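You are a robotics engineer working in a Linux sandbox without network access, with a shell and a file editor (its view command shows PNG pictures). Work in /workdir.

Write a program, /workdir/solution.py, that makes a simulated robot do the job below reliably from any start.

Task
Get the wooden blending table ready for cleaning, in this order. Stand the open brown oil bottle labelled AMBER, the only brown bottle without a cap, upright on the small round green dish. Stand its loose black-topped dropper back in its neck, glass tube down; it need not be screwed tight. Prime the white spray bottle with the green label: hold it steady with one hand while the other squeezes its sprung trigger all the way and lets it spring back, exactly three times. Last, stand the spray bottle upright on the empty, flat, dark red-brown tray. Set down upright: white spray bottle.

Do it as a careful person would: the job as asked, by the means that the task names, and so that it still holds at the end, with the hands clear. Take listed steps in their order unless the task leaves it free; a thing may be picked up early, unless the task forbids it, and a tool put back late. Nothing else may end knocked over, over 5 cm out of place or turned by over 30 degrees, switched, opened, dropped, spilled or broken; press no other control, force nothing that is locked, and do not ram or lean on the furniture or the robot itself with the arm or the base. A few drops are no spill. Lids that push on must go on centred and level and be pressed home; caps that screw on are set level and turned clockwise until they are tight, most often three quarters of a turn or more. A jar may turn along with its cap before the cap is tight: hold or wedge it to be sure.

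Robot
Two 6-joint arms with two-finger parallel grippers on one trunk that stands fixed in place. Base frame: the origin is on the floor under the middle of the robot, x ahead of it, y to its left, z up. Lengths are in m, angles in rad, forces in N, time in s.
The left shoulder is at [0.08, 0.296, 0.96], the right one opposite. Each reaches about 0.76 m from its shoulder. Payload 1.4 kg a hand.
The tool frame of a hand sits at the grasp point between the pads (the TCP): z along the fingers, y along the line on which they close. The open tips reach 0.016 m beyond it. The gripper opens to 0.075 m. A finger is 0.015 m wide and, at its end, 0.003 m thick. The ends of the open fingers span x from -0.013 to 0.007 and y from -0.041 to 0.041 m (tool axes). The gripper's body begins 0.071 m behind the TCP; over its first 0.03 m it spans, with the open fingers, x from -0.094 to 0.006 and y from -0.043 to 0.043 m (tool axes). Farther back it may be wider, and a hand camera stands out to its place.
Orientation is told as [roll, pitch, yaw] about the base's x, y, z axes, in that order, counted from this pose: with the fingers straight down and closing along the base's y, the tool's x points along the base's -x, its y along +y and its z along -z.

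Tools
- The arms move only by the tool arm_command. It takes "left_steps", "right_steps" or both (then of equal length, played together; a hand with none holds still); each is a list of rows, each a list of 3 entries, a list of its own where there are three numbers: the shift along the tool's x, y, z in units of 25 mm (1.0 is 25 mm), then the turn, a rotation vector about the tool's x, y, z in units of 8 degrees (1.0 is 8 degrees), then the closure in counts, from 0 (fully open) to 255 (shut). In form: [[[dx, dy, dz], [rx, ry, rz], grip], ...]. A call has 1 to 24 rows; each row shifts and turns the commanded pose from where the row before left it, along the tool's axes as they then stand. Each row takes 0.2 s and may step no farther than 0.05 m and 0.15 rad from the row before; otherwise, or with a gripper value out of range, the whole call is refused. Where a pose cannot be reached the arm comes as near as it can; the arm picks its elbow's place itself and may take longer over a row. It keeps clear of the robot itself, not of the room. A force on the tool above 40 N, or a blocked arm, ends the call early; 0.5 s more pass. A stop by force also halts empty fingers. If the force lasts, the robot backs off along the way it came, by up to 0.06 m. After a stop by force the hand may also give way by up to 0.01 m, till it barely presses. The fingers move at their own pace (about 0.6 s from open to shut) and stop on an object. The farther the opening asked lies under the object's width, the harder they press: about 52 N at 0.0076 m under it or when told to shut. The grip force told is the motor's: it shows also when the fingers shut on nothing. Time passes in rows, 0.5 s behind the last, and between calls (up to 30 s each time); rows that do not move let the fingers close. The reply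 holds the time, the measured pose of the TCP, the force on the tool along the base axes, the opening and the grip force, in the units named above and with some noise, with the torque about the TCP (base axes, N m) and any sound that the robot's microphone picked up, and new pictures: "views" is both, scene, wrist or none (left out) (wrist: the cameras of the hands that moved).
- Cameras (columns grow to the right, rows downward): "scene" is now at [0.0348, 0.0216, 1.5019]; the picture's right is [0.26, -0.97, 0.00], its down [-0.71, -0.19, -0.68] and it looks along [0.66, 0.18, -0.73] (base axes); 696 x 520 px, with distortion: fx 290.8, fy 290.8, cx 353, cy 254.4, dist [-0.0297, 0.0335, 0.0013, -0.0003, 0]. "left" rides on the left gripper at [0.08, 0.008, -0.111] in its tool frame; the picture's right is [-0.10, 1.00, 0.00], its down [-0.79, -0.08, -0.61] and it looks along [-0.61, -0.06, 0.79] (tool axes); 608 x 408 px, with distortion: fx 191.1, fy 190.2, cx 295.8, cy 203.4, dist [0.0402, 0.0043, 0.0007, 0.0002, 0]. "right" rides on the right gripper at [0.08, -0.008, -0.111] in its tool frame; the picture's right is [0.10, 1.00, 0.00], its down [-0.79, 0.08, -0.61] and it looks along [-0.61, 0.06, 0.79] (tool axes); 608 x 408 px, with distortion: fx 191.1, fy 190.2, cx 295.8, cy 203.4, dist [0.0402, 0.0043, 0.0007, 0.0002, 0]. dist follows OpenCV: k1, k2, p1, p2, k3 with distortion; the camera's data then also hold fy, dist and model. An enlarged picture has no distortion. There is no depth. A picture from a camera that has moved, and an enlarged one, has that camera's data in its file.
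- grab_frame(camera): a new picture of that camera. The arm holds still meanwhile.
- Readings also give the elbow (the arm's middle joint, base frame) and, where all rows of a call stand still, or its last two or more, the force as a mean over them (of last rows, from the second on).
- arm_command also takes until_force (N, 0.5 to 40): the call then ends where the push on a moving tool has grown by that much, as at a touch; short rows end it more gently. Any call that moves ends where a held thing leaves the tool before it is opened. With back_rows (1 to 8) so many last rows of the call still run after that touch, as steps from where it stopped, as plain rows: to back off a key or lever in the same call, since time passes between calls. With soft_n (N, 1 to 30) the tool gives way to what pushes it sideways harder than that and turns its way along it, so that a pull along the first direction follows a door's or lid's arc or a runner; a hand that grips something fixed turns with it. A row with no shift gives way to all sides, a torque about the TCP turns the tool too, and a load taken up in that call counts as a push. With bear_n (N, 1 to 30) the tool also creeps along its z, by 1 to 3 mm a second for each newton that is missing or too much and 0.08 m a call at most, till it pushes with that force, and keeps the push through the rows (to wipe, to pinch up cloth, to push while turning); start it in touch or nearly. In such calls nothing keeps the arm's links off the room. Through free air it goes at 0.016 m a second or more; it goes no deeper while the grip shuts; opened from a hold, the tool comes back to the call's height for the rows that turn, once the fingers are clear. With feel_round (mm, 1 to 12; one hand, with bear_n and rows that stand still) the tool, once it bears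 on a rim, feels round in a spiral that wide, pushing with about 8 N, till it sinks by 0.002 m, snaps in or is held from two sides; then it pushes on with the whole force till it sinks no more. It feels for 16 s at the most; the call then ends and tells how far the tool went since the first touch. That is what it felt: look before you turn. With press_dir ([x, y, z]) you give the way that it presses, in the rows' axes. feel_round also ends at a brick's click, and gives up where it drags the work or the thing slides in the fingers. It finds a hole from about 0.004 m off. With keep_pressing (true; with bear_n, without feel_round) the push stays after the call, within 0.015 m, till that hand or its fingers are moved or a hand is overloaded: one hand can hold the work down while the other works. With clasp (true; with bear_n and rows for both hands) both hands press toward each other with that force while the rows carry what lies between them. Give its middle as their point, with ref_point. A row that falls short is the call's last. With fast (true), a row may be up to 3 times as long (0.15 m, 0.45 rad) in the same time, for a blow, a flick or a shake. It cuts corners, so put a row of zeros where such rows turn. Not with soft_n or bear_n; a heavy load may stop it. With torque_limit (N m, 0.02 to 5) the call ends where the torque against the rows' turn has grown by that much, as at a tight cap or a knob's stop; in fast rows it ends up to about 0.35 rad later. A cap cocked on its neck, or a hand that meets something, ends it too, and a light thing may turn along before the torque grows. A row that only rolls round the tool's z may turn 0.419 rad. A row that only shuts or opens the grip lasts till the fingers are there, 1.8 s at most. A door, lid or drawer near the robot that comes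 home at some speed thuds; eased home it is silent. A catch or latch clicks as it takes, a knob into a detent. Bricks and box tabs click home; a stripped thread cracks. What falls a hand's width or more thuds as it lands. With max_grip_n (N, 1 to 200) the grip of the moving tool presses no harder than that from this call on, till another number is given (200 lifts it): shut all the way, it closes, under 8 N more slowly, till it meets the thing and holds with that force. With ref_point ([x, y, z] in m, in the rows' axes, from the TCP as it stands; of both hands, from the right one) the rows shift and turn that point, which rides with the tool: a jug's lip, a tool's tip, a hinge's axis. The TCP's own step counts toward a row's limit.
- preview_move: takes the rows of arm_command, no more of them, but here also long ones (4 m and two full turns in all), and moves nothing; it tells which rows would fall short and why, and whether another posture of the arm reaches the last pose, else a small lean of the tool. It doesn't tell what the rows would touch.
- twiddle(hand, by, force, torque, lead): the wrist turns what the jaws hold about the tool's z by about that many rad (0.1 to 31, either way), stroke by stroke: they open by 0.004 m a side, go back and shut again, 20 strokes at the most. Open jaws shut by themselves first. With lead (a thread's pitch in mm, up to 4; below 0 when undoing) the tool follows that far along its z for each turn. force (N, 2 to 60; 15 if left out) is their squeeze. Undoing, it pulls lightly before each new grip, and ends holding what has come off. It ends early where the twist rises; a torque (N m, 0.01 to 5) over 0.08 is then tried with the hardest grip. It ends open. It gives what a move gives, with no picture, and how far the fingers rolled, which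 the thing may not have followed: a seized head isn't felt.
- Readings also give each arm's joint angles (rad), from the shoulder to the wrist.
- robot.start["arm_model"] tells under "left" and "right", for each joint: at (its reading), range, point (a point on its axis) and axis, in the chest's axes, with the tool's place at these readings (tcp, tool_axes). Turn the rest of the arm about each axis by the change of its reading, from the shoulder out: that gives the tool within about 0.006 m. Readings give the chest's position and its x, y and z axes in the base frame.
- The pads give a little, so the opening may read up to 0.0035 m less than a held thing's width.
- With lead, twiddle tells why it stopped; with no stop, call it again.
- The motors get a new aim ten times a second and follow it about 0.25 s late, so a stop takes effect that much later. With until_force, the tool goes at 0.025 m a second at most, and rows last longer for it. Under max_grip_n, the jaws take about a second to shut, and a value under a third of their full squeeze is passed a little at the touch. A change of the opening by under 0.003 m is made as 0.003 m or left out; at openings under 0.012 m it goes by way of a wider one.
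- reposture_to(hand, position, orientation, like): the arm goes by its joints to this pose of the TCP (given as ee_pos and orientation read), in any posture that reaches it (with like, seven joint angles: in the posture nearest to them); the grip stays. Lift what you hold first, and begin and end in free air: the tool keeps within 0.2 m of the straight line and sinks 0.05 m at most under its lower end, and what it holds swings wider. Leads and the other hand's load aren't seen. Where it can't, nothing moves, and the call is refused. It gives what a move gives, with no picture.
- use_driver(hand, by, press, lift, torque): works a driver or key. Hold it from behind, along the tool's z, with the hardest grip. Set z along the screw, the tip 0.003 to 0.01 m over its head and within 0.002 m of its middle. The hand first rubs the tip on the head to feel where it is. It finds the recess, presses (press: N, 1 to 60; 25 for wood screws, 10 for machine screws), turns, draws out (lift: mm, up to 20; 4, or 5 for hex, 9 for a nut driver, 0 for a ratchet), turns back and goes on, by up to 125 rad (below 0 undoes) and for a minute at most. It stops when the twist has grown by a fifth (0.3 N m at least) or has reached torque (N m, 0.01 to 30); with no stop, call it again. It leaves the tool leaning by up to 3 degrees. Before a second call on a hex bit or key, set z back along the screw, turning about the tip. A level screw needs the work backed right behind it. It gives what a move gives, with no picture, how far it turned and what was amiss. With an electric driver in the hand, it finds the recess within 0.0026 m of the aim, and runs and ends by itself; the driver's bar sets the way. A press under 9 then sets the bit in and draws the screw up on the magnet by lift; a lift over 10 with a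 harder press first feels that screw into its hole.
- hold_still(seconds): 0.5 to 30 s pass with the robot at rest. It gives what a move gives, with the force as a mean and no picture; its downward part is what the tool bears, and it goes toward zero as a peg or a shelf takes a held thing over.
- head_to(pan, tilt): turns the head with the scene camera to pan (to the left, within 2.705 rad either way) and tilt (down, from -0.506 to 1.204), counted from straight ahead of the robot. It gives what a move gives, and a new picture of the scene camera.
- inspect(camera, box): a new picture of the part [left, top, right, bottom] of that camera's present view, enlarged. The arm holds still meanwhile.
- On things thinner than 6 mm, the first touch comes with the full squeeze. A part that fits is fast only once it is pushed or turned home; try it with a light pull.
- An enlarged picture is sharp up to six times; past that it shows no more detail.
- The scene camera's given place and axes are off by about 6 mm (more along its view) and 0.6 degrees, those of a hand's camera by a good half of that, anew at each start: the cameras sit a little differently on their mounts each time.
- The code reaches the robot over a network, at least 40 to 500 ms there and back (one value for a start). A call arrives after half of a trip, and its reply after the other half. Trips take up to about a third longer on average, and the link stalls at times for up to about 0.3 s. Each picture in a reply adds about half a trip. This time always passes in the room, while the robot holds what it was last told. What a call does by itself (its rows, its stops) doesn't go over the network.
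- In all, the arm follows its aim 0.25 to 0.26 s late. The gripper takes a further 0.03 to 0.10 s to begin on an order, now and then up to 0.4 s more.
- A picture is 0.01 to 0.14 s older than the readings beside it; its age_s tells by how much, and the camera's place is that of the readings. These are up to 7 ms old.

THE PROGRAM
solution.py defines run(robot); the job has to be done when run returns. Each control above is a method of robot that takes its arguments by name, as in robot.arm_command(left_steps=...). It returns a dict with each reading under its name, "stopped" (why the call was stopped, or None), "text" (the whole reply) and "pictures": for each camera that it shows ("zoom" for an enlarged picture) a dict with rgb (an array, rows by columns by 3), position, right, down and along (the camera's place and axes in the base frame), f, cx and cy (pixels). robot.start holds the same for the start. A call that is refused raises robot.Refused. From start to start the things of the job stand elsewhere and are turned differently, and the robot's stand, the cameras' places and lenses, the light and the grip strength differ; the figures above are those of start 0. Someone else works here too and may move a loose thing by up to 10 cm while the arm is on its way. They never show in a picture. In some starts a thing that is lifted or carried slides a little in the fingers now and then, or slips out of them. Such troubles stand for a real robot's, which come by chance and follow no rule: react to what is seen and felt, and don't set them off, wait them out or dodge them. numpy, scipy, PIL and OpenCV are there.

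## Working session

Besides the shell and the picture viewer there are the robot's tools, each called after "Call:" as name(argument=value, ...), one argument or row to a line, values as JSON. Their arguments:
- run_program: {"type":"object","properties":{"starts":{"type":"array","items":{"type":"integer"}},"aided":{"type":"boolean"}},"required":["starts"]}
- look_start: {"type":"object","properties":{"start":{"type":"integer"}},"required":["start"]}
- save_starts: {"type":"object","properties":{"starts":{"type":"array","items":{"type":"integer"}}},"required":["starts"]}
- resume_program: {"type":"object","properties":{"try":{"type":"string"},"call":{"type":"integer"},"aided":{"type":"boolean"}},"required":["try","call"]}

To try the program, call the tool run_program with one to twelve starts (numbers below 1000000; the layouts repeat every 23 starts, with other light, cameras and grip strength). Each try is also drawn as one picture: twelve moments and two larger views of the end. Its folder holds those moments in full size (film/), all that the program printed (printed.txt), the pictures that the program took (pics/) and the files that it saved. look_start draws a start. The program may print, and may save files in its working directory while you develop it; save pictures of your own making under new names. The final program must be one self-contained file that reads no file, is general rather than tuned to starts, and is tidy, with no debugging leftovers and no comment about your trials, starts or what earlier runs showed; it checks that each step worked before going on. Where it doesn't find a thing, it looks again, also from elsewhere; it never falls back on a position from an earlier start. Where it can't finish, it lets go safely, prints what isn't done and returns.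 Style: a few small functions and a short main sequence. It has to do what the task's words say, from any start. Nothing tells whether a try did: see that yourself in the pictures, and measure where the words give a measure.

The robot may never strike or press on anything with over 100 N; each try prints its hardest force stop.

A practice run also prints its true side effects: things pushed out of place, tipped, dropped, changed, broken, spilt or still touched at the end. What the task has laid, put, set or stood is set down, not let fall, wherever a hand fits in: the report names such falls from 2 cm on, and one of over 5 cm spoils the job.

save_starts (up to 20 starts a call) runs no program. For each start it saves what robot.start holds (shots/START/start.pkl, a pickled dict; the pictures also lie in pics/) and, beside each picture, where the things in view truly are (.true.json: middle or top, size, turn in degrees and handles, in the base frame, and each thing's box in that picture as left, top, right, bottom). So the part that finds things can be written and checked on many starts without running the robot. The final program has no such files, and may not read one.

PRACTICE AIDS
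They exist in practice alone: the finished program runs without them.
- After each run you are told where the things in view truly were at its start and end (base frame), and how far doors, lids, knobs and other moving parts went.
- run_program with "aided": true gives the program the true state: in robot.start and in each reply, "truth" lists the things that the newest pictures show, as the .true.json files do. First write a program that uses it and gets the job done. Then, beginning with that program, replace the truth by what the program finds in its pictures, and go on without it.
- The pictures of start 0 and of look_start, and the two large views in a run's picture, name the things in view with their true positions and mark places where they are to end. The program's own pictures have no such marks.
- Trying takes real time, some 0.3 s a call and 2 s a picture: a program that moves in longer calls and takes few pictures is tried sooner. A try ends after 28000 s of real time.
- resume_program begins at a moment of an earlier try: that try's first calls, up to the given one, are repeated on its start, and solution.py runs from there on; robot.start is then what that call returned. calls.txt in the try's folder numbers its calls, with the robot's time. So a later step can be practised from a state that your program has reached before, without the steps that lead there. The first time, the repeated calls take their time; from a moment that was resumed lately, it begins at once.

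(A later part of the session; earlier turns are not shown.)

```bash
cd /workdir && cat src/10_head.py src/20_view.py src/30_shapes.py src/40_fit.py src/45_find.py
```

```text
"""Oil bottle onto the dish, dropper into its neck, spray bottle primed and stood on the tray."""
from collections import namedtuple
from dataclasses import dataclass, replace

import cv2
import numpy as np
from scipy.optimize import least_squares
from scipy.spatial.transform import Rotation

TABLE = 0.93
UP = np.array([0.0, 0.0, 1.0])
DEG = np.pi / 180


class Setback(Exception):
    """A step did not go as planned."""


# ---------------------------------------------------------------- poses

Pose = namedtuple("Pose", "p R")
FINGERS_DOWN = np.diag([-1.0, 1.0, -1.0])
FINGERS_AHEAD = np.array([[0.0, 0.0, 1.0], [0.0, 1.0, 0.0], [-1.0, 0.0, 0.0]])


def rot(vector):
    return Rotation.from_rotvec(vector).as_matrix()


def rotvec(matrix):
    return Rotation.from_matrix(matrix).as_rotvec()


def unit(v):
    return v / np.linalg.norm(v, axis=-1, keepdims=True)


def level(heading):
    return np.array([np.cos(heading), np.sin(heading), 0.0])


def bearing(v):
    return np.arctan2(v[1], v[0])


def aim(heading, pitch):
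    """Tool axes with the fingers pointing along heading, pitch below the horizontal."""
    return rot(UP * heading) @ rot([0, pitch, 0]) @ FINGERS_AHEAD


def shifted(pose, by):
    return Pose(pose.p + by, pose.R)


def between(a, b, step, ease=False):
    """Evenly spaced (or gently starting and ending) poses after a, up to b."""
    turn = rotvec(b.R @ a.R.T)
    length = max(np.linalg.norm(b.p - a.p), 0.3 * np.linalg.norm(turn))
    count = max(1, int(np.ceil(length / step * (1.5 if ease else 1))))
    t = np.arange(1, count + 1)[:, None] / count
    if ease:
        t = t * t * (3 - 2 * t)
    return Pose(a.p + t * (b.p - a.p), rot(t * turn) @ a.R)


# ---------------------------------------------------------------- pictures

class View:
    """A picture with its camera; turn and shift correct the camera's told pose."""

    def __init__(self, picture, turn=np.eye(3), shift=np.zeros(3)):
        self.rgb = picture["rgb"]
        self.size = np.array(self.rgb.shape[1::-1])
        self.position = picture["position"] + shift
        self.axes = np.array([picture[k] for k in ("right", "down", "along")]) @ turn.T
        self.focal = np.array([picture["f"], picture.get("fy", picture["f"])])
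        self.centre = np.array([picture["cx"], picture["cy"]])
        self.dist = np.array(picture.get("dist", np.zeros(5)), float)

    def pixels(self, points):
        local = (points - self.position) @ self.axes.T
        xy = local[..., :2] / np.maximum(local[..., 2:], 1e-3)
        r2 = np.minimum((xy * xy).sum(-1, keepdims=True), 5)
        k1, k2, p1, p2, _ = self.dist
        swirl = np.array([p2, p1])
        xy = xy * (1 + k1 * r2 + k2 * r2 * r2 + 2 * (xy @ swirl)[..., None]) + swirl * r2
        return self.centre + self.focal * xy

    def rays(self, pixels):
        xy = (np.reshape(pixels, (-1, 1, 2)) - self.centre) / self.focal
        xy = cv2.undistortPoints(xy, np.eye(3), self.dist).reshape(-1, 2)
        return unit(np.c_[xy, np.ones(len(xy))] @ self.axes)

    def shows(self, pixels):
        return ((pixels >= 0) & (pixels <= self.size - 1)).all(-1)


def sample(image, pixels):
    """The image's values at pixels (any shape by 2), interpolated."""
    flat = pixels.reshape(-1, 2).astype(np.float32)
    padded = np.resize(flat, (-(-len(flat) // 1024), 1024, 2))
    values = cv2.remap(image, padded, None, cv2.INTER_LINEAR, borderMode=cv2.BORDER_REPLICATE)
    return values.reshape(-1, *image.shape[2:])[:len(flat)].reshape(pixels.shape[:-1] + image.shape[2:])


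def ramp(values, zero, one):
    return np.clip((values - zero) / (one - zero), 0, 1)


def table_grid(step):
    x, y = np.meshgrid(np.arange(0.28, 0.86, step), np.arange(-0.56, 0.66, step), indexing="ij")
    return np.stack([x, y, np.full_like(x, TABLE)], -1)


def wood_colour(view):
    """The table top's colour in this view: the reference for brightness and colour cast."""
    pixels = view.pixels(table_grid(0.01))
    seen = sample(view.rgb, pixels[view.shows(pixels)]).astype(float).reshape(-1, 3)
    wood = seen[(seen[:, 2] < 0.7 * seen[:, 0]) & (seen[:, 1] > 0.55 * seen[:, 0]) & (seen[:, 0] > 90)]
    return np.median(wood, 0) if len(wood) > 30 else np.array([190.0, 135.0, 86.0])


def colour_maps(view, wood):
    """For each colour class, how well each pixel belongs to it (0 to 1)."""
    rgb = (cv2.GaussianBlur(view.rgb.astype(np.float32), (0, 0), 0.7) / wood * [1, 0.71, 0.45]).astype(np.float32)
    r, g, b = cv2.split(rgb + 0.02)
    green = ramp(g / r, 1.0, 1.12) * ramp(g, 0.12, 0.2) * ramp(b / g, 1.25, 1.1)
    maps = {
        "rgb": rgb,
        "dark": ramp(r, 0.55, 0.35) * (1 - green),
        "black": ramp(r, 0.3, 0.17) * (1 - green),
        "green": green,
        "teal": ramp(g / r, 1.2, 1.6) * green,
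        "pale": ramp(b / r, 0.62, 0.76) * ramp(r, 0.4, 0.55) * (1 - green),
        "dim": ramp(g, 0.47, 0.35) * ramp(r, 0.12, 0.2) * ramp(g / r, 1.02, 0.92),
        "wood": ramp(b / r, 0.72, 0.6) * ramp(r, 0.4, 0.6),
    }
    maps["oil"] = np.maximum(maps["dark"], maps["pale"])
    return maps


# ---------------------------------------------------------------- the things' shapes
# Convex parts as point clouds; the origin is the middle of the foot, x along the nozzle.

def rings(*levels, power=2):
    """Stacked rings from (half length, half width, height) in mm; a higher power squares them."""
    a = np.arange(0, 360, 7.5) * DEG
    c, s = (np.sign(f) * np.abs(f) ** (2 / power) for f in (np.cos(a), np.sin(a)))
    return np.vstack([np.c_[x * c, y * s, np.full_like(a, z)] for x, y, z in levels]) / 1000


def turned(*profile):
    return rings(*[(r, r, z) for r, z in profile])


def slab(half, *corners):
    """A plate of the given half thickness with (x, z) corners, in mm."""
    return np.array([(x, y, z) for x, z in corners for y in (-half, half)]) / 1000


SHAPES = {
    "bottle": [("oil", turned((19, 0), (21.6, 3), (21.6, 62), (21, 68), (19.3, 73), (16, 77.5), (11, 80.5))),
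               ("oil", turned((8.6, 80), (8.6, 93)))],
    "dropper": [("black", turned((12.6, 63), (12.6, 81), (11.2, 84))),
                ("black", turned((6, 84), (6.3, 103), (5.3, 107), (2.5, 109.6)))],
    "dish": [("green", turned((25, 1), (38, 8.5), (39, 10)))],
    "tray": [("dim", rings((75, 55, 2), (75, 55, 11), power=16))],
    "spray": [("pale", rings((47, 25, 0), (51, 29, 6), (51, 29, 100), (47, 27.5, 120), (37, 23.5, 140), power=2.8)),
              ("pale", rings((37, 23.5, 140), (24, 18, 160), (17, 15, 172), power=2.3)),
              ("pale", turned((15, 172), (13.5, 182), (13.5, 208))),
              ("pale", slab(11, (-40, 231), (-35, 226), (43, 248), (44, 268), (-22, 269), (-31, 261))),
              ("teal", turned((16, 208), (16, 227))),
              ("teal", slab(5, (30, 245), (38, 246), (44, 222), (37.5, 222))),
              ("teal", slab(5, (37.5, 222), (44, 222), (43, 201), (37, 201))),
              ("teal", slab(7, (45, 252), (60, 252), (60, 267), (45, 267)))],
}


def place(pose, local):
    return pose.p + local @ pose.R.T


def standing(p, yaw=0.0):
    return Pose(np.array([p[0], p[1], TABLE]), rot(UP * yaw))


# ---------------------------------------------------------------- fitting outlines

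class Sight:
    """A view with its colour maps and a mask of the pixels that the robot's own hands leave free."""

    def __init__(self, view, wood, covers=()):
        self.view, self.maps = view, colour_maps(view, wood)
        self.free = np.ones(view.rgb.shape[:2], np.uint8)
        for cloud in covers:
            cv2.fillConvexPoly(self.free, cv2.convexHull(view.pixels(cloud).astype(np.int32)), 0)


def outline(view, shape, pose, count=50):
    """For each part: its colour, and the local points, pixels and outward normals of its visible outline."""
    hulls = []
    for colour, cloud in shape:
        pixels = view.pixels(place(pose, cloud)).astype(np.float32)
        order = cv2.convexHull(pixels, returnPoints=False)[:, 0]
        hulls.append((colour, cloud[order], pixels[order]))
    spacing = sum(cv2.arcLength(h[2], True) for h in hulls) / (count * (1 + len(hulls)))
    parts = []
    for colour, corners, hull in hulls:
        edges = np.roll(hull, -1, 0) - hull
        arc = np.r_[0, np.cumsum(np.linalg.norm(edges, axis=1))]
        at = np.interp(np.arange(0, arc[-1], spacing), arc, np.arange(len(arc)))
        k, share = at.astype(int), (at % 1)[:, None]
        local = corners[k] + share * (np.roll(corners, -1, 0) - corners)[k]
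        pixels, normals = view.pixels(place(pose, local)), unit(edges[k][:, ::-1] * [1, -1])
        others = [h for c, _, h in hulls if c == colour and h is not hull]
        keep = [all(cv2.pointPolygonTest(h, q, False) < 0 for h in others) for q in pixels + 2 * normals]
        if any(keep):
            parts.append((colour, local[keep], pixels[keep], normals[keep]))
    return parts


def slide(sight, shape, pose, reach):
    """Score and pose where the outline, slid across the picture by up to reach, best parts colour from ground."""
    view = sight.view
    metres = (place(pose, shape[0][1].mean(0)) - view.position) @ view.axes[2] / view.focal[0]
    steps = np.linspace(-reach, reach, 21) / metres
    shifts = np.stack(np.meshgrid(steps, steps), -1).reshape(-1, 1, 2)
    gap, scores = max(2.0, steps[1] - steps[0]), []
    for colour, _, pixels, normals in outline(view, shape, pose, 25):
        at = pixels + shifts
        contrast = sample(sight.maps[colour], at - gap * normals) - sample(sight.maps[colour], at + gap * normals)
        scores.append(contrast * view.shows(at) * sample(sight.free, at))
    score = np.hstack(scores).mean(1)
    return score.max(), shifted(pose, shifts[score.argmax(), 0] @ view.axes[:2] * metres)


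def edges(sight, shape, pose, width):
    """Outline points, the pixels of the nearby edges, the normals, and how sure each edge is."""
    offsets = np.arange(-np.ceil(2.5 * width) - 3, np.ceil(2.5 * width) + 4)
    found = []
    for colour, local, pixels, normals in outline(sight.view, shape, pose):
        line = pixels[:, None] + offsets[:, None] * normals[:, None]
        rgb, member = sample(sight.maps["rgb"], line), sample(sight.maps[colour], line)
        change = np.linalg.norm(rgb[:, 4:-2] - rgb[:, 2:-4], axis=2)
        own = member[:, :-6] * (1 - 0.7 * member[:, 6:]) * np.exp(-0.5 * (offsets[3:-3] / width) ** 2)
        weight = change ** 2 * own + 1e-9
        hit = pixels + normals * (weight @ offsets[3:-3] / weight.sum(1))[:, None]
        sure = (np.minimum(change / 0.1, 1) * own).max(1)
        seen = sight.view.shows(line).all(1) & (sample(sight.free, line[:, 2:-2]) > 0).all(1)
        found.append((local[seen], hit[seen], normals[seen], sure[seen]))
    return [np.concatenate(column) for column in zip(*found)]


def fit(sight, shape, guess, spread, start=None):
    """The pose that lays the outline on the picture's edges, and the share of the outline that is confirmed.

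    spread: how far the guess may be off, along x, y, z (m) and about them (rad).
    """
    middle, start = shape[0][1].mean(0), start or guess

    def pose_of(x):
        R = rot(x[3:]) @ guess.R
        return Pose(place(guess, middle) + x[:3] - R @ middle, R)

    x = np.r_[place(start, middle) - place(guess, middle), rotvec(start.R @ guess.R.T)]
    for width in (8, 6, 4, 3, 2, 2):
        local, hit, normals, sure = edges(sight, shape, pose_of(x), width)
        if sure.sum() < 12:
            return guess, 0.0

        def misses(x):
            off = ((sight.view.pixels(place(pose_of(x), local)) - hit) * normals).sum(1)
            return np.r_[sure * off / 4, x / spread]

        x = least_squares(misses, x, x_scale=np.r_[[0.001] * 3, [0.01] * 3], max_nfev=6).x
    return pose_of(x), float(np.mean(sure > 0.5))


# ---------------------------------------------------------------- finding things

def lattice(toward, across, heights):
    return np.stack(np.meshgrid(toward, across, heights), -1).reshape(-1, 3) / 1000


def arc(radii, height, half=180):
    a = np.linspace(-half, half, 12) * DEG
    return np.array([(r * np.cos(t), r * np.sin(t), height) for r in radii for t in a]) / 1000


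# Colour, whether it is wanted, and points (toward the camera, across, up) where that is tested.
PROBES = {
    "bottle": [("dark", True, lattice(0, [-10, 0, 10], [68, 76])), ("dark", True, lattice(20, [-7, 0, 7], 5)),
               ("oil", True, lattice(0, [-14, 0, 14], [20, 35, 50])), ("oil", False, arc([33], 0, 80)),
               ("oil", False, lattice(0, [-30, 30, 0], [15, 45, 115]))],
    "dropper": [("black", True, lattice(0, [-6, 0, 6], [68, 74, 80])), ("black", True, lattice(0, 0, [92, 100])),
                ("oil", False, lattice(0, [-20, 20], [62, 72, 82])), ("oil", False, lattice(12, [-8, 0, 8], [40, 52]))],
    "dish": [("green", True, arc([15, 30], 8)), ("green", False, arc([48], 8))],
    "tray": [("dim", True, arc([25, 48], 4)), ("dim", False, arc([100], 4))],
    "spray": [("pale", True, lattice(0, [-15, 0, 15], [105, 130, 150])), ("pale", True, lattice(0, 0, [180, 195, 260])),
              ("pale", True, lattice(22, [-8, 8], 3)), ("pale", False, lattice(0, [-28, 28], [185, 195])),
              ("pale", False, arc([60], 0, 70))],
}
YAWS = {"spray": np.arange(0, 360, 15) * DEG, "tray": np.arange(0, 180, 10) * DEG}


def candidates(sight, kind, most=5):
    """The places on the table where the colours best suit a standing thing of this kind."""
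    spots = table_grid(0.004).reshape(-1, 3)
    score = np.ones(len(spots))
    for colour, wanted, points in PROBES[kind]:
        toward = unit((sight.view.position - spots) * [1, 1, 0])
        frames = np.stack([toward, np.cross(UP, toward), np.broadcast_to(UP, toward.shape)], 1)
        pixels = sight.view.pixels(spots[:, None] + points @ frames)
        values = sample(sight.maps[colour], pixels)
        score *= ((values if wanted else 1 - values) * sight.view.shows(pixels)).mean(1)
        spots, score = spots[score > 0.12], score[score > 0.12]
        if not len(spots):
            return []
    best = []
    for spot in spots[np.argsort(-score)]:
        if len(best) < most and all(np.linalg.norm(spot - other) > 0.045 for other in best):
            best.append(spot)
    return best


def capped(sight, pose):
    """Whether this bottle wears a black cap where an open one shows its brown neck."""
    frame = Pose(pose.p, rot(UP * bearing(sight.view.position - pose.p)))
    neck, shoulder = (np.median(sample(sight.maps["rgb"][..., 0], sight.view.pixels(place(frame, points))))
                      for points in (lattice(8, range(-5, 6), range(85, 92)), lattice(19, range(-9, 10), range(62, 73))))
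    return neck < 0.6 * shoulder


def front_edge(sight):
    """How far ahead the table top begins."""
    grid = table_grid(0.005)[:50, 50:170]
    off = np.median(sample(sight.maps["dim"], sight.view.pixels(grid)), 1) > 0.5
    return grid[np.flatnonzero(off).max() if off.any() else 0, 0, 0]


def clutter(sight, edge, known):
    """Blocks round the dark, tall things that stand on the table besides the known ones."""
    grid = table_grid(0.008)

    def share(colour, heights):
        return np.mean([sample(sight.maps[colour], sight.view.pixels(grid + h * UP)) for h in heights], 0)

    solid = (share("dark", [0.004, 0.07, 0.08, 0.1]) > 0.75) & (share("oil", [0.02, 0.04, 0.055]) > 0.75)
    solid &= sight.view.shows(sight.view.pixels(grid)) & (grid[..., 0] > edge + 0.12)
    for kind, pose in known.items():
        solid &= np.linalg.norm((grid - pose.p)[..., :2], axis=2) > (0.1 if kind == "tray" else 0.055)
    fronts = [strip[marks] for strip, marks in zip(np.array_split(grid, 50, 1), np.array_split(solid, 50, 1))]
    return [(cells[0, 0] + 0.15, cells[:, 1].mean(), 0, 0.15, 0.012, 0.005, TABLE, TABLE + 0.13) for cells in fronts if len(cells) > 3]
```

```bash
cd /workdir && cat src/50_arm.py src/60_plan.py
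```

```text
# ---------------------------------------------------------------- the arms
# A stance is a level-handed pose of the TCP: x, y, z, heading, pitch.

OPEN = 0.075
FINGER = np.array([(6, 0, 16), (-9, 0, 16), (-13, 0, 0), (-24, 0, -20), (-46, 0, -43), (-69, 0, -58), (-94, 0, -68),
                   (6, 0, -68), (6, 3, 16), (6, 9, -20), (6, 20, -68), (-46, 20, -68), (-94, 14, -68)]) / 1000
PALM = lattice([-94, -44, 6], [-43, 0, 43], [-71, -98])
WRIST = np.array([(-44, 0, -115, 30), (-44, 0, -160, 38), (-90, 0, -166, 36), (82, 0, -119, 17), (45, 0, -120, 8),
                  (12, 0, -121, 8)]) / 1000


def hand_parts(opening):
    return [(FINGER + [0, opening / 2, 0]) * [1, side, 1] for side in (1, -1)] + [PALM]


def hand_balls(opening=OPEN):
    """The hand as balls (x, y, z, radius) in the tool frame."""
    points = np.vstack(hand_parts(opening))
    return np.vstack([np.c_[points, np.full(len(points), 0.004)], WRIST])


def pose_at(stance):
    stance = np.asarray(stance)
    return Pose(stance[..., :3], rot(stance[..., 3:4] * UP) @ rot(stance[..., 4:5] * [0, 1, 0]) @ FINGERS_AHEAD)


def stance_of(pose):
    heading = bearing(np.cross(pose.R[:, 1], UP))
    return np.r_[pose.p, heading, np.arctan2(-pose.R[2, 2], pose.R[:, 2] @ level(heading))]


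def linkage(base, poses):
    """For many poses: whether the arm reaches them, its strain, and balls along its links."""
    x, y, z = np.moveaxis(poses.R, -1, 0)
    wrist = poses.p - 0.1663 * z - 0.044 * x - base
    out = unit(wrist * [1, 1, 0])
    side = np.cross(UP, out)
    bend, pitch = np.arcsin((z * side).sum(1).clip(-1, 1)), np.arctan2(-z[:, 2], (z * out).sum(1))
    roll, radius = np.arctan2((x * side).sum(1), (y * side).sum(1)), (wrist * out).sum(1)
    far, high = radius - 0.02 - 0.074 * np.cos(pitch), wrist[:, 2] + 0.074 * np.sin(pitch)
    span = np.hypot(far, high)
    upper = np.arctan2(high, far) + np.arccos(((0.264 ** 2 + span ** 2 - 0.2522 ** 2) / (0.528 * span)).clip(-1, 1))
    elbow_far, elbow_high = 0.264 * np.cos(upper), 0.264 * np.sin(upper)
    flex = pitch + np.arctan2(high - elbow_high, far - elbow_far) - 0.24
    reached = ((span < 0.508) & (span > 0.17) & (radius > 0.07) & (out[:, 0] > 0.1) & (upper < 2.7)
               & (np.abs(flex) < 1.42) & (np.abs(bend) < 1.2) & (np.abs(roll) < 1.95))
    elbow, joint = (base + (0.02 + f)[:, None] * out + h[:, None] * UP for f, h in ((elbow_far, elbow_high), (far, high)))
    links = [elbow + t * (joint - elbow) for t in np.linspace(0, 1, 5)] + [(elbow + base) / 2]
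    balls = np.dstack([np.stack(links, 1), np.full((len(span), len(links)), 0.05)])
    return reached, bend ** 2 + 0.5 * ramp(span, 0.47, 0.51), balls


class Arm:
    """One arm. Its pose is the reading, corrected by what its camera last showed."""

    def __init__(self, robot, side):
        self.robot, self.side = robot, side
        outward = 1 if side == "left" else -1
        self.base = np.array([0.06, 0.3 * outward, 0.96])
        self.home = np.r_[self.base + 0.2 * level(30 * DEG * outward) + 0.19 * UP, 30 * DEG * outward, 40 * DEG]
        self.reply, self.grip = robot.start, 0
        self.turn, self.shift = np.eye(3), np.zeros(3)
        self.axes = self.reading.R

    @property
    def reading(self):
        turn = Rotation.from_euler("xyz", self.reply[self.side + "_orientation"]).as_matrix()
        return Pose(np.array(self.reply[self.side + "_ee_pos"]), turn @ FINGERS_DOWN)

    @property
    def pose(self):
        return Pose(self.reading.p + self.shift, self.reading.R @ self.turn)

    @property
    def width(self):
        return self.reply[self.side + "_width"]

    def send(self, rows, **options):
        """Play rows; returns why the call was stopped, if it was."""
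        self.reply = self.robot.arm_command(**{self.side + "_steps": rows}, **options)
        if self.reply["stopped"]:
            self.axes = self.reading.R
        return self.reply["stopped"]

    def follow(self, poses, **options):
        rows, last = [], self.pose
        for pose in map(Pose, *poses):
            shift, turn = pose.p - last.p, pose.R @ last.R.T
            rows.append([(shift @ self.axes / 0.025).tolist(), (rotvec(turn) @ self.axes / (8 * DEG)).tolist(), self.grip])
            self.axes, last = turn @ self.axes, pose
        for first in range(0, len(rows), 24):
            stopped = self.send(rows[first:first + 24], **options)
            if stopped and "until_force" not in options:
                raise Setback(f"the {self.side} arm was stopped: {stopped}")

    def move(self, goal, step=0.02, within=None, **options):
        """Go straight to goal; with within, correct till the hand has come to rest that near it."""
        self.follow(between(self.pose, goal, step, ease=True), **options)
        for _ in range(4 if within else 0):
            if np.linalg.norm(goal.p - self.pose.p) < within:
                break
            self.follow(between(self.pose, goal, step))

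    def jaws(self, opening, force=30):
        self.grip = int(round(255 * (1 - opening / OPEN)))
        self.send([[[0, 0, 0], [0, 0, 0], self.grip]], max_grip_n=force)


# ---------------------------------------------------------------- planning
# An obstacle is an upright rounded block: x, y, yaw, half length, half width, rounding, bottom, top.

BLOCKS = {  # ahead of the middle, half length, half width, rounding, bottom, top
    "bottle": [(0, 0, 0, 0.022, 0, 0.093)],
    "dropper": [(0, 0, 0, 0.018, 0, 0.112)],
    "dish": [(0, 0, 0, 0.03, -0.1, -0.005)],
    "tray": [(0, 0.065, 0.045, 0, -0.1, -0.005)],
    "spray": [(0, 0.022, 0, 0.03, 0, 0.14), (0, 0, 0, 0.026, 0.14, 0.2), (0.01, 0.038, 0, 0.014, 0.2, 0.27)],
}
LOADS = {  # the carried thing as balls
    "bottle": np.array([(0, 0, z, 22) for z in (25, 65)]) / 1000,
    "dropper": np.array([(0, 0, z, 8) for z in (8, 35, 70)]) / 1000,
    "spray": np.array([(x, 0, z, 30) for x in (-22, 22) for z in (32, 70, 110)] + [(x, 0, 245, 25) for x in (-20, 38)]) / 1000,
}

# height on the thing, distance short of its axis, pitch, heading from the thing's x, jaw opening,
# width when held, force, stand-off behind and above, and how much the planner dislikes it.
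Grasp = namedtuple("Grasp", "height short pitch heading opening width force back up cost")
AROUND = np.arange(0, 360, 10) * DEG
BODY = [Grasp(0.065, 0.012, 20 * DEG, h, OPEN, 0.058, 30, 0.085, 0.025, 0) for h in (0, np.pi)]
GRASPS = {
    "bottle": [Grasp(0.056, 0, p * DEG, h, OPEN, 0.043, 20, 0.075, 0.05, (35 - p) / 50)
               for p in (20, 25, 30, 35) for h in AROUND],
    "dropper": [Grasp(0.078, 0, p * DEG, h, OPEN, 0.025, 20, 0.05, 0.08, (45 - p) / 50)
                for p in (25, 30, 35, 40, 45) for h in AROUND],
    "spray": BODY + [Grasp(0.188, 0.004, 0, h * DEG, 0.056, 0.027, 30, 0.085, 0, 0.3 + (abs(h) > 80))
                     for h in range(-90, 91, 15)],
}
LIFT = {"bottle": 0.024, "dropper": 0.112, "spray": 0.026}
PINCHES = [Grasp(0.204, 0.003, 10 * DEG, h, OPEN, 0.06, 45, 0.07, 0, 0) for h in (-np.pi / 2, np.pi / 2)]
PINCH_AHEAD = 0.014
TIGHT, ROOMY = 0.014, 0.04
Carry = namedtuple("Carry", "arm kind grasp goal")


def yaw_of(pose):
    return bearing(pose.R[:, 0])


def blocks_of(kind, pose):
    yaw = yaw_of(pose)
    return [(*(pose.p + ahead * level(yaw))[:2], yaw, *size, pose.p[2] + low, pose.p[2] + high)
            for ahead, *size, low, high in BLOCKS[kind]]


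def gaps(balls, blocks):
    """The distance from each ball to the nearest block."""
    x, y, z, radius = np.moveaxis(balls, -1, 0)
    least = np.ones_like(x)
    for bx, by, yaw, long, wide, rounding, low, high in blocks:
        c, s = np.cos(yaw), np.sin(yaw)
        along, across = np.abs((x - bx) * c + (y - by) * s) - long, np.abs((y - by) * c - (x - bx) * s) - wide
        beside, above = np.hypot(along.clip(0), across.clip(0)) - rounding, np.maximum(low - z, z - high)
        least = np.minimum(least, np.hypot(beside.clip(0), above.clip(0)) + np.maximum(beside, above).clip(None, 0))
    return least - radius


def room(arm, stances, blocks, load=None):
    """For each stance, the clearance of arm and load (-1 out of reach) and the arm's strain."""
    poses = pose_at(stances.reshape(-1, 5))
    reached, strain, links = linkage(arm.base, poses)
    own = hand_balls() if load is None else np.vstack([hand_balls(0.05), load])
    hand = np.dstack([poses.p[reached, None] + own[:, :3] @ poses.R[reached].transpose(0, 2, 1),
                      np.tile(own[:, 3], (reached.sum(), 1))])
    floor = (hand[..., 2] - hand[..., 3]).min(1) - TABLE + 0.02
    clear = np.full(len(reached), -1.0)
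    clear[reached] = np.minimum(gaps(np.hstack([hand, links[reached]]), blocks).min(1), floor)
    return clear.reshape(stances.shape[:-1]), strain.reshape(stances.shape[:-1])


def sweep(arm, a, b, shares):
    """Stances from a to b, swinging about the arm's base."""
    def polar(s):
        d = s[..., :2] - arm.base[:2]
        yaw = np.arctan2(d[..., 1], d[..., 0])
        bend = (s[..., 3] - yaw + np.pi) % (2 * np.pi) - np.pi
        return np.stack([yaw, np.hypot(d[..., 0], d[..., 1]), s[..., 2], bend, s[..., 4]], -1)[..., None, :]

    yaw, far, z, bend, pitch = np.moveaxis(polar(a) + shares[:, None] * (polar(b) - polar(a)), -1, 0)
    return np.stack([arm.base[0] + far * np.cos(yaw), arm.base[1] + far * np.sin(yaw), z, yaw + bend, pitch], -1)


def route(arm, a, b, blocks, load=None):
    """The clearance and the stances of a good way from a to b; a load stays level and at its height."""
    shares = np.linspace(0, 1, 14)
    middle = sweep(arm, a, b, np.array([0.5]))
    direct = room(arm, sweep(arm, a, b, np.linspace(0, 1, 28)), blocks, load)[0]
    if direct.min() >= min(ROOMY, direct[0] - 0.002, direct[-1] - 0.002) and direct.min() > 0:
        return direct.min(), [a, b]
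    scatter = [0.09, 0.09, 0.07, 0.35, 0.15] if load is None else [0.08, 0.08, 0, 0.3, 0]
    vias = np.vstack([middle, middle + np.random.default_rng(0).normal(size=(250, 5)) * scatter])
    ways = np.hstack([sweep(arm, a, vias, shares), sweep(arm, vias, b, shares)])
    clear = room(arm, ways, blocks, load)[0]
    length = np.linalg.norm(np.diff(ways[..., :3], axis=1), axis=2).sum(1)
    best = np.argmax(clear.min(1).clip(None, ROOMY) + clear.clip(None, ROOMY).mean(1) - 0.02 * length)
    return clear[best].min(), [a, vias[best], b]


def grasp_stance(grasp, pose):
    heading = yaw_of(pose) + grasp.heading
    return np.r_[pose.p + grasp.height * UP - grasp.short * level(heading), heading, grasp.pitch]


def stand_off(grasp, stance):
    """Where the hand waits and looks before it closes in, and where it goes after letting go."""
    heading = stance[..., 3:4]
    return stance + np.concatenate([-grasp.back * np.cos(heading), -grasp.back * np.sin(heading),
                                    0 * heading + grasp.up, 0 * heading, 0 * heading], -1)


def raised(stance, by):
    return stance + np.multiply.outer(by, [0, 0, 1, 0, 0])


def load_of(kind, grasp):
    hand = pose_at(grasp_stance(grasp, standing([0, 0])))
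    return np.c_[(LOADS[kind][:, :3] + TABLE * UP - hand.p) @ hand.R, LOADS[kind][:, 3]]


def merit(arm, grasp, stances, blocks, lifts=0.0):
    """How good it is to grasp or let go at each stance: roomy and unstrained; -inf where it can't be done."""
    off = stand_off(grasp, stances)
    clear, strain = room(arm, np.stack([stances, off, (stances + off) / 2, raised(stances, lifts)], -2), blocks)
    clear = clear.min(-1)
    return np.where(clear > TIGHT, 60 * clear.clip(None, ROOMY) - strain.max(-1), -np.inf)


def plan_carry(arms, kind, pose, goals, blocks, costs=0.0, target=()):
    """The best arm, grasp and goal to carry a thing with, or None. target: blocks that it is put into."""
    options, around = [], blocks + list(target)
    feet, yaws = np.array([g.p for g in goals]), np.array([yaw_of(g) for g in goals])
    for arm in arms:
        for grasp in GRASPS[kind]:
            pick = grasp_stance(grasp, pose)
            if np.cos(pick[3] - bearing(pick[:3] - arm.base)) < 0.2:
                continue
            first = merit(arm, grasp, pick, around, LIFT[kind]) - grasp.cost
            if first == -np.inf:
                continue
            headings = yaws + grasp.heading
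            ahead = np.c_[np.cos(headings), np.sin(headings), 0 * headings]
            puts = np.c_[feet + grasp.height * UP - grasp.short * ahead, headings, 0 * headings + grasp.pitch]
            total = first + merit(arm, grasp, puts, blocks, LIFT[kind] + TABLE - feet[:, 2]) - costs
            options += [(total[k], arm, grasp, k, pick, puts[k]) for k in np.argsort(-total)[:3] if total[k] > -np.inf]
    for _, arm, grasp, k, pick, put in sorted(options, key=lambda option: -option[0])[:12]:
        lifted = raised(pick, LIFT[kind]), raised(put, LIFT[kind] + TABLE - feet[k, 2])
        if (route(arm, arm.home, stand_off(grasp, pick), around + blocks_of(kind, pose))[0] > TIGHT
                and route(arm, *lifted, blocks, load_of(kind, grasp))[0] > TIGHT
                and route(arm, stand_off(grasp, put), arm.home, around + blocks_of(kind, goals[k]))[0] > TIGHT):
            return Carry(arm, kind, grasp, goals[k])
    return None


def pinch_stance(pinch, pose):
    return grasp_stance(pinch, shifted(pose, PINCH_AHEAD * pose.R[:, 0]))


def priming_merits(arms, poses, blocks):
    """For each pose of the spray bottle, the merit of the best way to prime it, and that way."""
    merits, ways = [], []
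    for holder, squeezer in (arms, arms[::-1]):
        pinch_merits = [merit(squeezer, pinch, np.array([pinch_stance(pinch, p) for p in poses]), blocks) for pinch in PINCHES]
        for hold in BODY:
            hold_merit = merit(holder, hold, np.array([grasp_stance(hold, p) for p in poses]), blocks)
            for pinch, pinch_merit in zip(PINCHES, pinch_merits):
                if np.sin(hold.heading - pinch.heading) * squeezer.base[1] > 0:
                    merits.append(hold_merit + pinch_merit)
                    ways.append((holder, hold, squeezer, pinch))
    return np.max(merits, 0), [ways[k] for k in np.argmax(merits, 0)]
```

```bash
cd /workdir && cat dev/data.py dev/manh.py dev/arm0.py dev/t3.py dev/t2.py dev/mont.py
```

```text
import pickle,json,sys,glob,numpy as np
sys.path.insert(0,'/workdir/dev')
np.set_printoptions(precision=3,suppress=True,linewidth=170)
from mont import mont
def lib():
    src=''.join(open(f).read() for f in sorted(glob.glob('/workdir/src/*.py')))
    open('/workdir/dev/_lib.py','w').write(src)
lib()
from _lib import *
DROP={3:(.52,.45),9:(.52,.4),13:(.47,.5)}
KEY={'dropper bottle':'amber','card dish':'dish','dropper cap':'dropper','trigger bottle of glass cleaner':'spray','card tray':'tray'}
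def truth(things,s=None):
    T={}
    for t in things:
        k=KEY.get(t['name'])
        if k and k not in T and not (k=='dropper' and t['centre'][2]>1.0): T[k]=(np.array([*t['centre'][:2],TABLE]),(t['yaw']+180)*DEG)
    if 'dropper' not in T and s is not None: T['dropper']=(np.array([*DROP[s%23],TABLE]),0)
    return T
def shot(s):
    d=pickle.load(open(f'/workdir/shots/{s}/start.pkl','rb'))
    return d,truth(json.load(open(f'/workdir/shots/{s}/pics/000_scene.true.json'))['things'],s)
def draw(sight,shape,pose,im=None,col=None):
    im=np.ascontiguousarray(sight.view.rgb[...,::-1]).copy() if im is None else im
    if col is None:
        local,hit,n,sure=edges(sight,shape,pose,2)
        for p,s in zip(sight.view.pixels(place(pose,local)),sure): cv2.circle(im,tuple(np.round(p).astype(int)),1,(0,255,0) if s>.5 else (0,0,255),-1)
    else:
        for _,_,px,_ in outline(sight.view,shape,pose):
            for p in px: cv2.circle(im,tuple(np.round(p).astype(int)),1,col,-1)
    return im
import sys; sys.path.insert(0,'dev')
from rect import *
from scipy.optimize import least_squares
def rays(P,uv):
    K=np.array([[P['f'],0,P['cx']],[0,P.get('fy',P['f']),P['cy']],[0,0,1.]])
    xy=cv2.undistortPoints(np.asarray(uv,float).reshape(-1,1,2),K,np.asarray(P.get('dist',np.zeros(5)),float)).reshape(-1,2)
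    d=np.c_[xy,np.ones(len(xy))]@np.array([P['right'],P['down'],P['along']])
    return d/np.linalg.norm(d,axis=1,keepdims=True)
def manh(P,show=False):
    g=cv2.cvtColor(P['rgb'],cv2.COLOR_RGB2GRAY); g=(255*(g/255.)**.7).astype(np.uint8)
    s=cv2.createLineSegmentDetector(cv2.LSD_REFINE_STD).detect(g)[0].reshape(-1,2,2)
    ln=np.linalg.norm(s[:,0]-s[:,1],axis=1); s=s[ln>12]; ln=ln[ln>12]
    a,b=rays(P,s[:,0]),rays(P,s[:,1]); m=a+b; m/=np.linalg.norm(m,axis=1,keepdims=True)
    n=np.cross(a,b); n/=np.linalg.norm(n,axis=1,keepdims=True)
    w=np.sqrt(np.minimum(ln,80)/20)
    def ang(x):
        R=Rot.from_rotvec(x).as_matrix()
        return (n@R.T)/np.sqrt(np.maximum(1-(m@R.T)**2,.05))
    x=np.zeros(3)
    for sig in (5,3,2,1.3,1,.7):
        A=ang(x); k=np.abs(A).argmin(1); i=np.arange(len(k)); e=np.degrees(A[i,k])
        wt=w/(1+(e/sig)**2)
        r=least_squares(lambda x:np.r_[wt*np.degrees(ang(x)[i,k]),np.degrees(x)/4],x); x=r.x
    C=np.linalg.inv(r.jac.T@r.jac)
    if show:
        im=P['rgb'][...,::-1].copy()
        for q,kk,ee in zip(s,k,e): cv2.line(im,tuple(q[0].astype(int)),tuple(q[1].astype(int)),[(0,0,255),(0,255,0),(255,0,0)][kk] if abs(ee)<1.5 else (255,255,255),1)
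        return im
    return np.degrees(x),np.degrees(np.sqrt(np.diag(C))),(abs(e)<1.5).sum()
if __name__=='__main__':
    L=pickle.load(open('runs/006_start11/log.pkl','rb'))
    for e in L: print(e['name'],e['cam'],*[np.round(v,2) for v in manh(e['full'])])
    for s in range(0,23,2):
        d=pickle.load(open(f'shots/{s}/start.pkl','rb'))
        print(s,*[np.round(manh(d['pictures'][c])[0],2) for c in ('scene','left','right')])
    mont([manh(e['full'],True) for e in L if e['name'] in('drop','head','hand','spray')],'view/a.png',2)
class Arm:
    def __init__(self, robot, side):
        self.robot, self.side, self.sign = robot, side, 1 if side == "left" else -1
        self.base = np.array([0.06, 0.3 * self.sign, 0.96])
        self.reply = robot.start
        self.axes = self.pose.R
        self.grip = 0
        out = 30 * DEG * self.sign
        self.home = Pose(self.base + 0.2 * level(out) + 0.19 * UP, aim(out, 40 * DEG))
    @property
    def pose(self):
        turn = Rotation.from_euler("xyz", self.reply[self.side + "_orientation"]).as_matrix()
        return Pose(np.array(self.reply[self.side + "_ee_pos"]), turn @ FINGERS_DOWN)
    def move(self, *goals, step=0.035, **options):
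        rows, last = [], self.pose
        for goal in goals:
            for p, R in zip(*between(last, goal, step, ease=True)):
                turn = R @ last.R.T
                rows.append([list(self.axes.T @ (p - last.p) / 0.025), list(self.axes.T @ rotvec(turn) / (8 * DEG)), self.grip])
                self.axes, last = turn @ self.axes, Pose(p, R)
        for i in range(0, len(rows), 24):
            self.reply = self.robot.arm_command(**{self.side + "_steps": rows[i:i + 24]}, **options)
        print(self.side,((self.pose.p-last.p)*1000).round(1),(rotvec(self.pose.R@last.R.T)/DEG).round(1),self.reply['stopped'])
from data import *
import time
class R: pass
for s in range(23):
    d,T=shot(s); r=R(); r.start=d; arms=[Arm(r,'left'),Arm(r,'right')]
    th={{'amber':'bottle'}.get(k,k):standing(*v) for k,v in T.items()}
    dx,dy=th['dropper'].p[:2]-[.57,.3]
    crowd=[(x+dx,y+dy,0,0,0,.022,TABLE,TABLE+.13) for x,y in [(.712,.257),(.718,.306),(.718,.359),(.677,.501),(.773,.398),(.816,.2),(.816,.15)]]
    def B(*ex): return crowd+[b for k,p in th.items() if k not in ex for b in blocks_of(k,p)]
    def show(c,p): 
        if c is None: return 'NONE'
        a=grasp_stance(c.grasp,p); b=grasp_stance(c.grasp,c.goal); w=lambda s:round((s[3]-bearing(s[:3]-c.arm.base)+np.pi)%(2*np.pi)/DEG-180)
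        return f"{c.arm.side[0]} z{c.grasp.height} p{c.grasp.pitch/DEG:.0f} bend {w(a)},{w(b)}"
    t=time.time(); o=[]
    on=lambda z:[Pose(th['dish'].p+z*UP,rot(UP*y)) for y in AROUND]
    o.append(show(plan_carry(arms,'bottle',th['bottle'],on(.003),B('bottle')),th['bottle']))
    th['bottle']=on(.003)[0]
    o.append(show(plan_carry(arms,'dropper',th['dropper'],on(.022),B('bottle','dropper'),target=blocks_of('bottle',th['bottle'])),th['dropper']))
    th['dropper']=on(.022)[0]
    t1=time.time()
    m0=priming_merits(arms,[th['spray']],B('spray'))[0][0]
    P=[standing((x,y),a) for x in np.arange(.44+dx,.62,.03) for y in np.arange(-.21,.22,.03) for a in np.arange(0,360,15)*DEG]
    P=[p for p in P if np.linalg.norm(p.p-th['dish'].p)>.12 and gaps(np.r_[p.p-.02*UP,.07],blocks_of('tray',th['tray']))>.01]
    m,w=priming_merits(arms,P,B('spray')); k=np.argsort(-m)[:150]; k=k[m[k]>-9]
    G=[P[i] for i in k]; c=plan_carry(arms,'spray',th['spray'],G,B('spray'),-m[k]+2*np.array([np.linalg.norm(g.p-th['spray'].p) for g in G]))
    o.append(f'm0 {m0:.1f} '+show(c,th['spray']))
    if c:
        th['spray']=c.goal; m,w=priming_merits(arms,[c.goal],B('spray')); o.append(f"{c.goal.p[:2]} m {m[0]:.1f} hold {w[0][0].side[0]}")
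        G=[Pose(th['tray'].p+.004*UP,th['tray'].R@rot(UP*(a+b)*DEG)) for a in (0,180) for b in range(-20,21,5)]
        o.append(show(plan_carry(arms,'spray',th['spray'],G,B('spray')),th['spray']))
    print(s,' | '.join(o),round(t1-t,1),round(time.time()-t1,1))
from data import *
import time
def test(s,P,T):
    v=View(P); S=Sight(v,wood_colour(v)); o=[]; t=time.time()
    for k in ('amber','dish','dropper','spray','tray'):
        c=candidates(S,{'amber':'bottle'}.get(k,k)); d=[np.linalg.norm(x-T[k][0])*1000 for x in c]
        o.append(f"{k} {int(np.argmin(d))}/{len(c)} {min(d):3.0f}" if d and min(d)<45 else f"{k} -/{len(c)}    ")
    print(s,' | '.join(o),round(time.time()-t,2))
for s in range(23):
    d,T=shot(s); test(s,d['pictures']['scene'],T)
for s in (0,13,17):
    L=pickle.load(open(glob.glob(f'/workdir/runs/007_start{s}/log.pkl')[0],'rb')); test(s,L['scene'],truth(L['truth']))
import sys,cv2,numpy as np
def mont(files,out,cols=2,scale=1.0,crop=None):
    ims=[]
    for f in files:
        im=cv2.imread(f) if isinstance(f,str) else f
        if crop: im=im[crop[1]:crop[3],crop[0]:crop[2]]
        im=cv2.resize(im,None,fx=scale,fy=scale,interpolation=cv2.INTER_CUBIC if scale>1 else cv2.INTER_AREA)
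        ims.append(im)
    h=max(i.shape[0] for i in ims); w=max(i.shape[1] for i in ims)
    rows=(len(ims)+cols-1)//cols
    M=np.zeros((rows*h,cols*w,3),np.uint8)
    for k,i in enumerate(ims):
        M[k//cols*h:k//cols*h+i.shape[0],k%cols*w:k%cols*w+i.shape[1]]=i
    cv2.imwrite(out,M)
if __name__=='__main__':
    mont(sys.argv[4:],sys.argv[1],int(sys.argv[2]),float(sys.argv[3]))
```

```bash
cd /workdir && cat dev/e3.py dev/t1.py dev/base.py && ls runs/007_start0 runs/007_start0/pics start0/pics view
```

```text
import pickle
def proj(P,X):
    c=(np.atleast_2d(X)-P['position'])@np.array([P['right'],P['down'],P['along']]).T
    return np.c_[P['cx']+P['f']*c[:,0]/c[:,2],P['cy']+P['f']*c[:,1]/c[:,2]]
def run(robot):
    log={}
    arms=[Arm(robot,s) for s in ('left','right')]
    for a in arms:
        a.move(Pose(np.array([.22,a.pose.p[1],1.12]),aim(0,50*DEG)),a.home)
    r=robot.head_to(pan=0.05,tilt=0.8); P=log['scene']=r['pictures']['scene']; log['truth']=r['truth']
    seen=set()
    for t in r['truth']:
        if t['name'] in seen or 'size' not in t or 'blotter' in t['name']: continue
        seen.add(t['name']); X=np.array(t['centre'])
        u,v=proj(P,X)[0]; h=max(43,.17*P['f']/np.linalg.norm(X-P['position'])*('trigger' in t['name'] or 0.6*('tray' in t['name'])))
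        log[t['name']]=robot.inspect(camera='scene',box=[int(u-h*1.34),int(v-h),int(u+h*1.34),int(v+h)])['pictures']['zoom']
    for a in arms:
        a.move(Pose(a.home.p+[0,0,.03],aim(-35*DEG*a.sign,50*DEG)),views='wrist')
        log[a.side]=a.reply['pictures'][a.side]
    pickle.dump(log,open('log.pkl','wb'))
from data import *
import time
ims=[]
for s in (0,13,17):
    L=pickle.load(open(glob.glob(f'/workdir/runs/007_start{s}/log.pkl')[0],'rb'))
    w=wood_colour(View(L['scene'])); T=truth(L['truth'])
    for name,k in KEY.items():
        kind={'amber':'bottle'}.get(k,k); S=Sight(View(L[name]),w); g=standing(*T[k]); t=time.time()
        sc,st=slide(S,SHAPES[kind],g,.02)
        p,q=fit(S,SHAPES[kind],g,np.array([.02,.02,.0003,.001,.001,.2 if k in('spray','tray') else .001]),st)
        print(s,k,round(sc,2),round(q,2),(p.p-g.p)*1000,rotvec(p.R@g.R.T)/DEG,round(time.time()-t,2))
        if s==17 or (s==0 and k=='spray'): ims.append(draw(S,SHAPES[kind],p)[:,120:580])
mont(ims,'/workdir/view/a.png',3,1)
import numpy as np, cv2, pickle
from scipy.spatial.transform import Rotation as Rot
np.set_printoptions(precision=4,suppress=True,linewidth=160)
DOWN=np.diag([-1.,1,-1]); AHEAD=np.array([[0,0,1.],[0,1,0],[-1,0,0]])
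def aim(h,p,r=0): return Rot.from_euler('ZYX',[h,p,r],degrees=True).as_matrix()@AHEAD
def read(r,s): return np.array(r[s+'_ee_pos']), Rot.from_euler('xyz',r[s+'_orientation']).as_matrix()@DOWN
def rows(a,b,grip,step=.03,turn=.12,n=None):
    (p,R),(q,S)=a,b
    w=Rot.from_matrix(R.T@S).as_rotvec()
    n=n or int(max(1,np.ceil(np.linalg.norm(q-p)/step),np.ceil(np.linalg.norm(w)/turn)))
    out=[]
    for k in range(n):
        Rk=R@Rot.from_rotvec(w*k/n).as_matrix()
        out.append([(Rk.T@(q-p)/n/.025).tolist(),(np.degrees(w)/n/8).tolist(),grip])
    return out
STILL=lambda g:[[0,0,0],[0,0,0],g]
def err(a,b): return (a[0]-b[0])*1000, np.degrees(Rot.from_matrix(a[1]@b[1].T).as_rotvec())
def proj(P,X):
    c=(np.atleast_2d(X)-P['position'])@np.array([P['right'],P['down'],P['along']]).T
    x,y=c[:,0]/c[:,2],c[:,1]/c[:,2]
    k1,k2,p1,p2,k3=P.get('dist',np.zeros(5)); r2=x*x+y*y; g=1+k1*r2+k2*r2*r2+k3*r2**3
    x,y=x*g+2*p1*x*y+p2*(r2+2*x*x), y*g+p1*(r2+2*y*y)+2*p2*x*y
    return np.c_[P['cx']+P['f']*x,P['cy']+P.get('fy',P['f'])*y]
class Rig:
    def __init__(s,robot):
        s.robot=robot; s.r=robot.start; s.cmd={h:read(s.r,h) for h in ('left','right')}; s.log=[]
    def go(s,h,p,R,g=0,fix=0,**k):
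        T=(np.array(p,float),R); off=s.cmd[h][0]-read(s.r,h)[0] if fix else 0
        C=(T[0]+off,R); rs=rows(s.cmd[h],C,g)
        for i in range(0,len(rs),24): s.r=s.robot.arm_command(**{h+'_steps':rs[i:i+24]},**k)
        s.cmd[h]=C
        e=err(read(s.r,h),T)
        if fix>1 and np.linalg.norm(e[0])>2: return s.go(h,p,R,g,fix-1,**k)
        print(h,np.round(p,3),'t',s.r['time_s'],'err',e[0].round(1),e[1].round(1),'F',s.r[h+'_force'],s.r['stopped'])
        return s.r
    def snap(s,name,cam,X=None,half=None):
        P=s.robot.grab_frame(camera=cam)['pictures'][cam]
        if X is not None:
            u,v=proj(P,X)[0]; d=np.linalg.norm(X-P['position']); h=half*P['f']/d
            H,W=P['rgb'].shape[:2]
            Z=s.robot.inspect(camera=cam,box=[int(max(0,u-h*W/H)),int(max(0,v-h)),int(min(W,u+h*W/H)),int(min(H,v+h))])['pictures']['zoom']
        else: Z=None
        s.log.append(dict(name=name,cam=cam,full=P,zoom=Z,r={k:v for k,v in s.r.items() if k!='pictures'}))
        pickle.dump(s.log,open('log.pkl','wb'))
runs/007_start0:
calls.txt
film
film.png
log.pkl
pics
printed.txt
solution.py

runs/007_start0/pics:
000_left.json
000_left.png
000_right.json
000_right.png
000_scene.json
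000_scene.png
004_scene.json
004_scene.png
005_zoom.json
005_zoom.png
006_zoom.json
006_zoom.png
007_zoom.json
007_zoom.png
008_zoom.json
008_zoom.png
009_zoom.json
009_zoom.png
010_left.json
010_left.png
012_right.json
012_right.png

start0/pics:
000_left.json
000_left.png
000_right.json
000_right.png
000_scene.json
000_scene.png

view:
a.png
b.png
```

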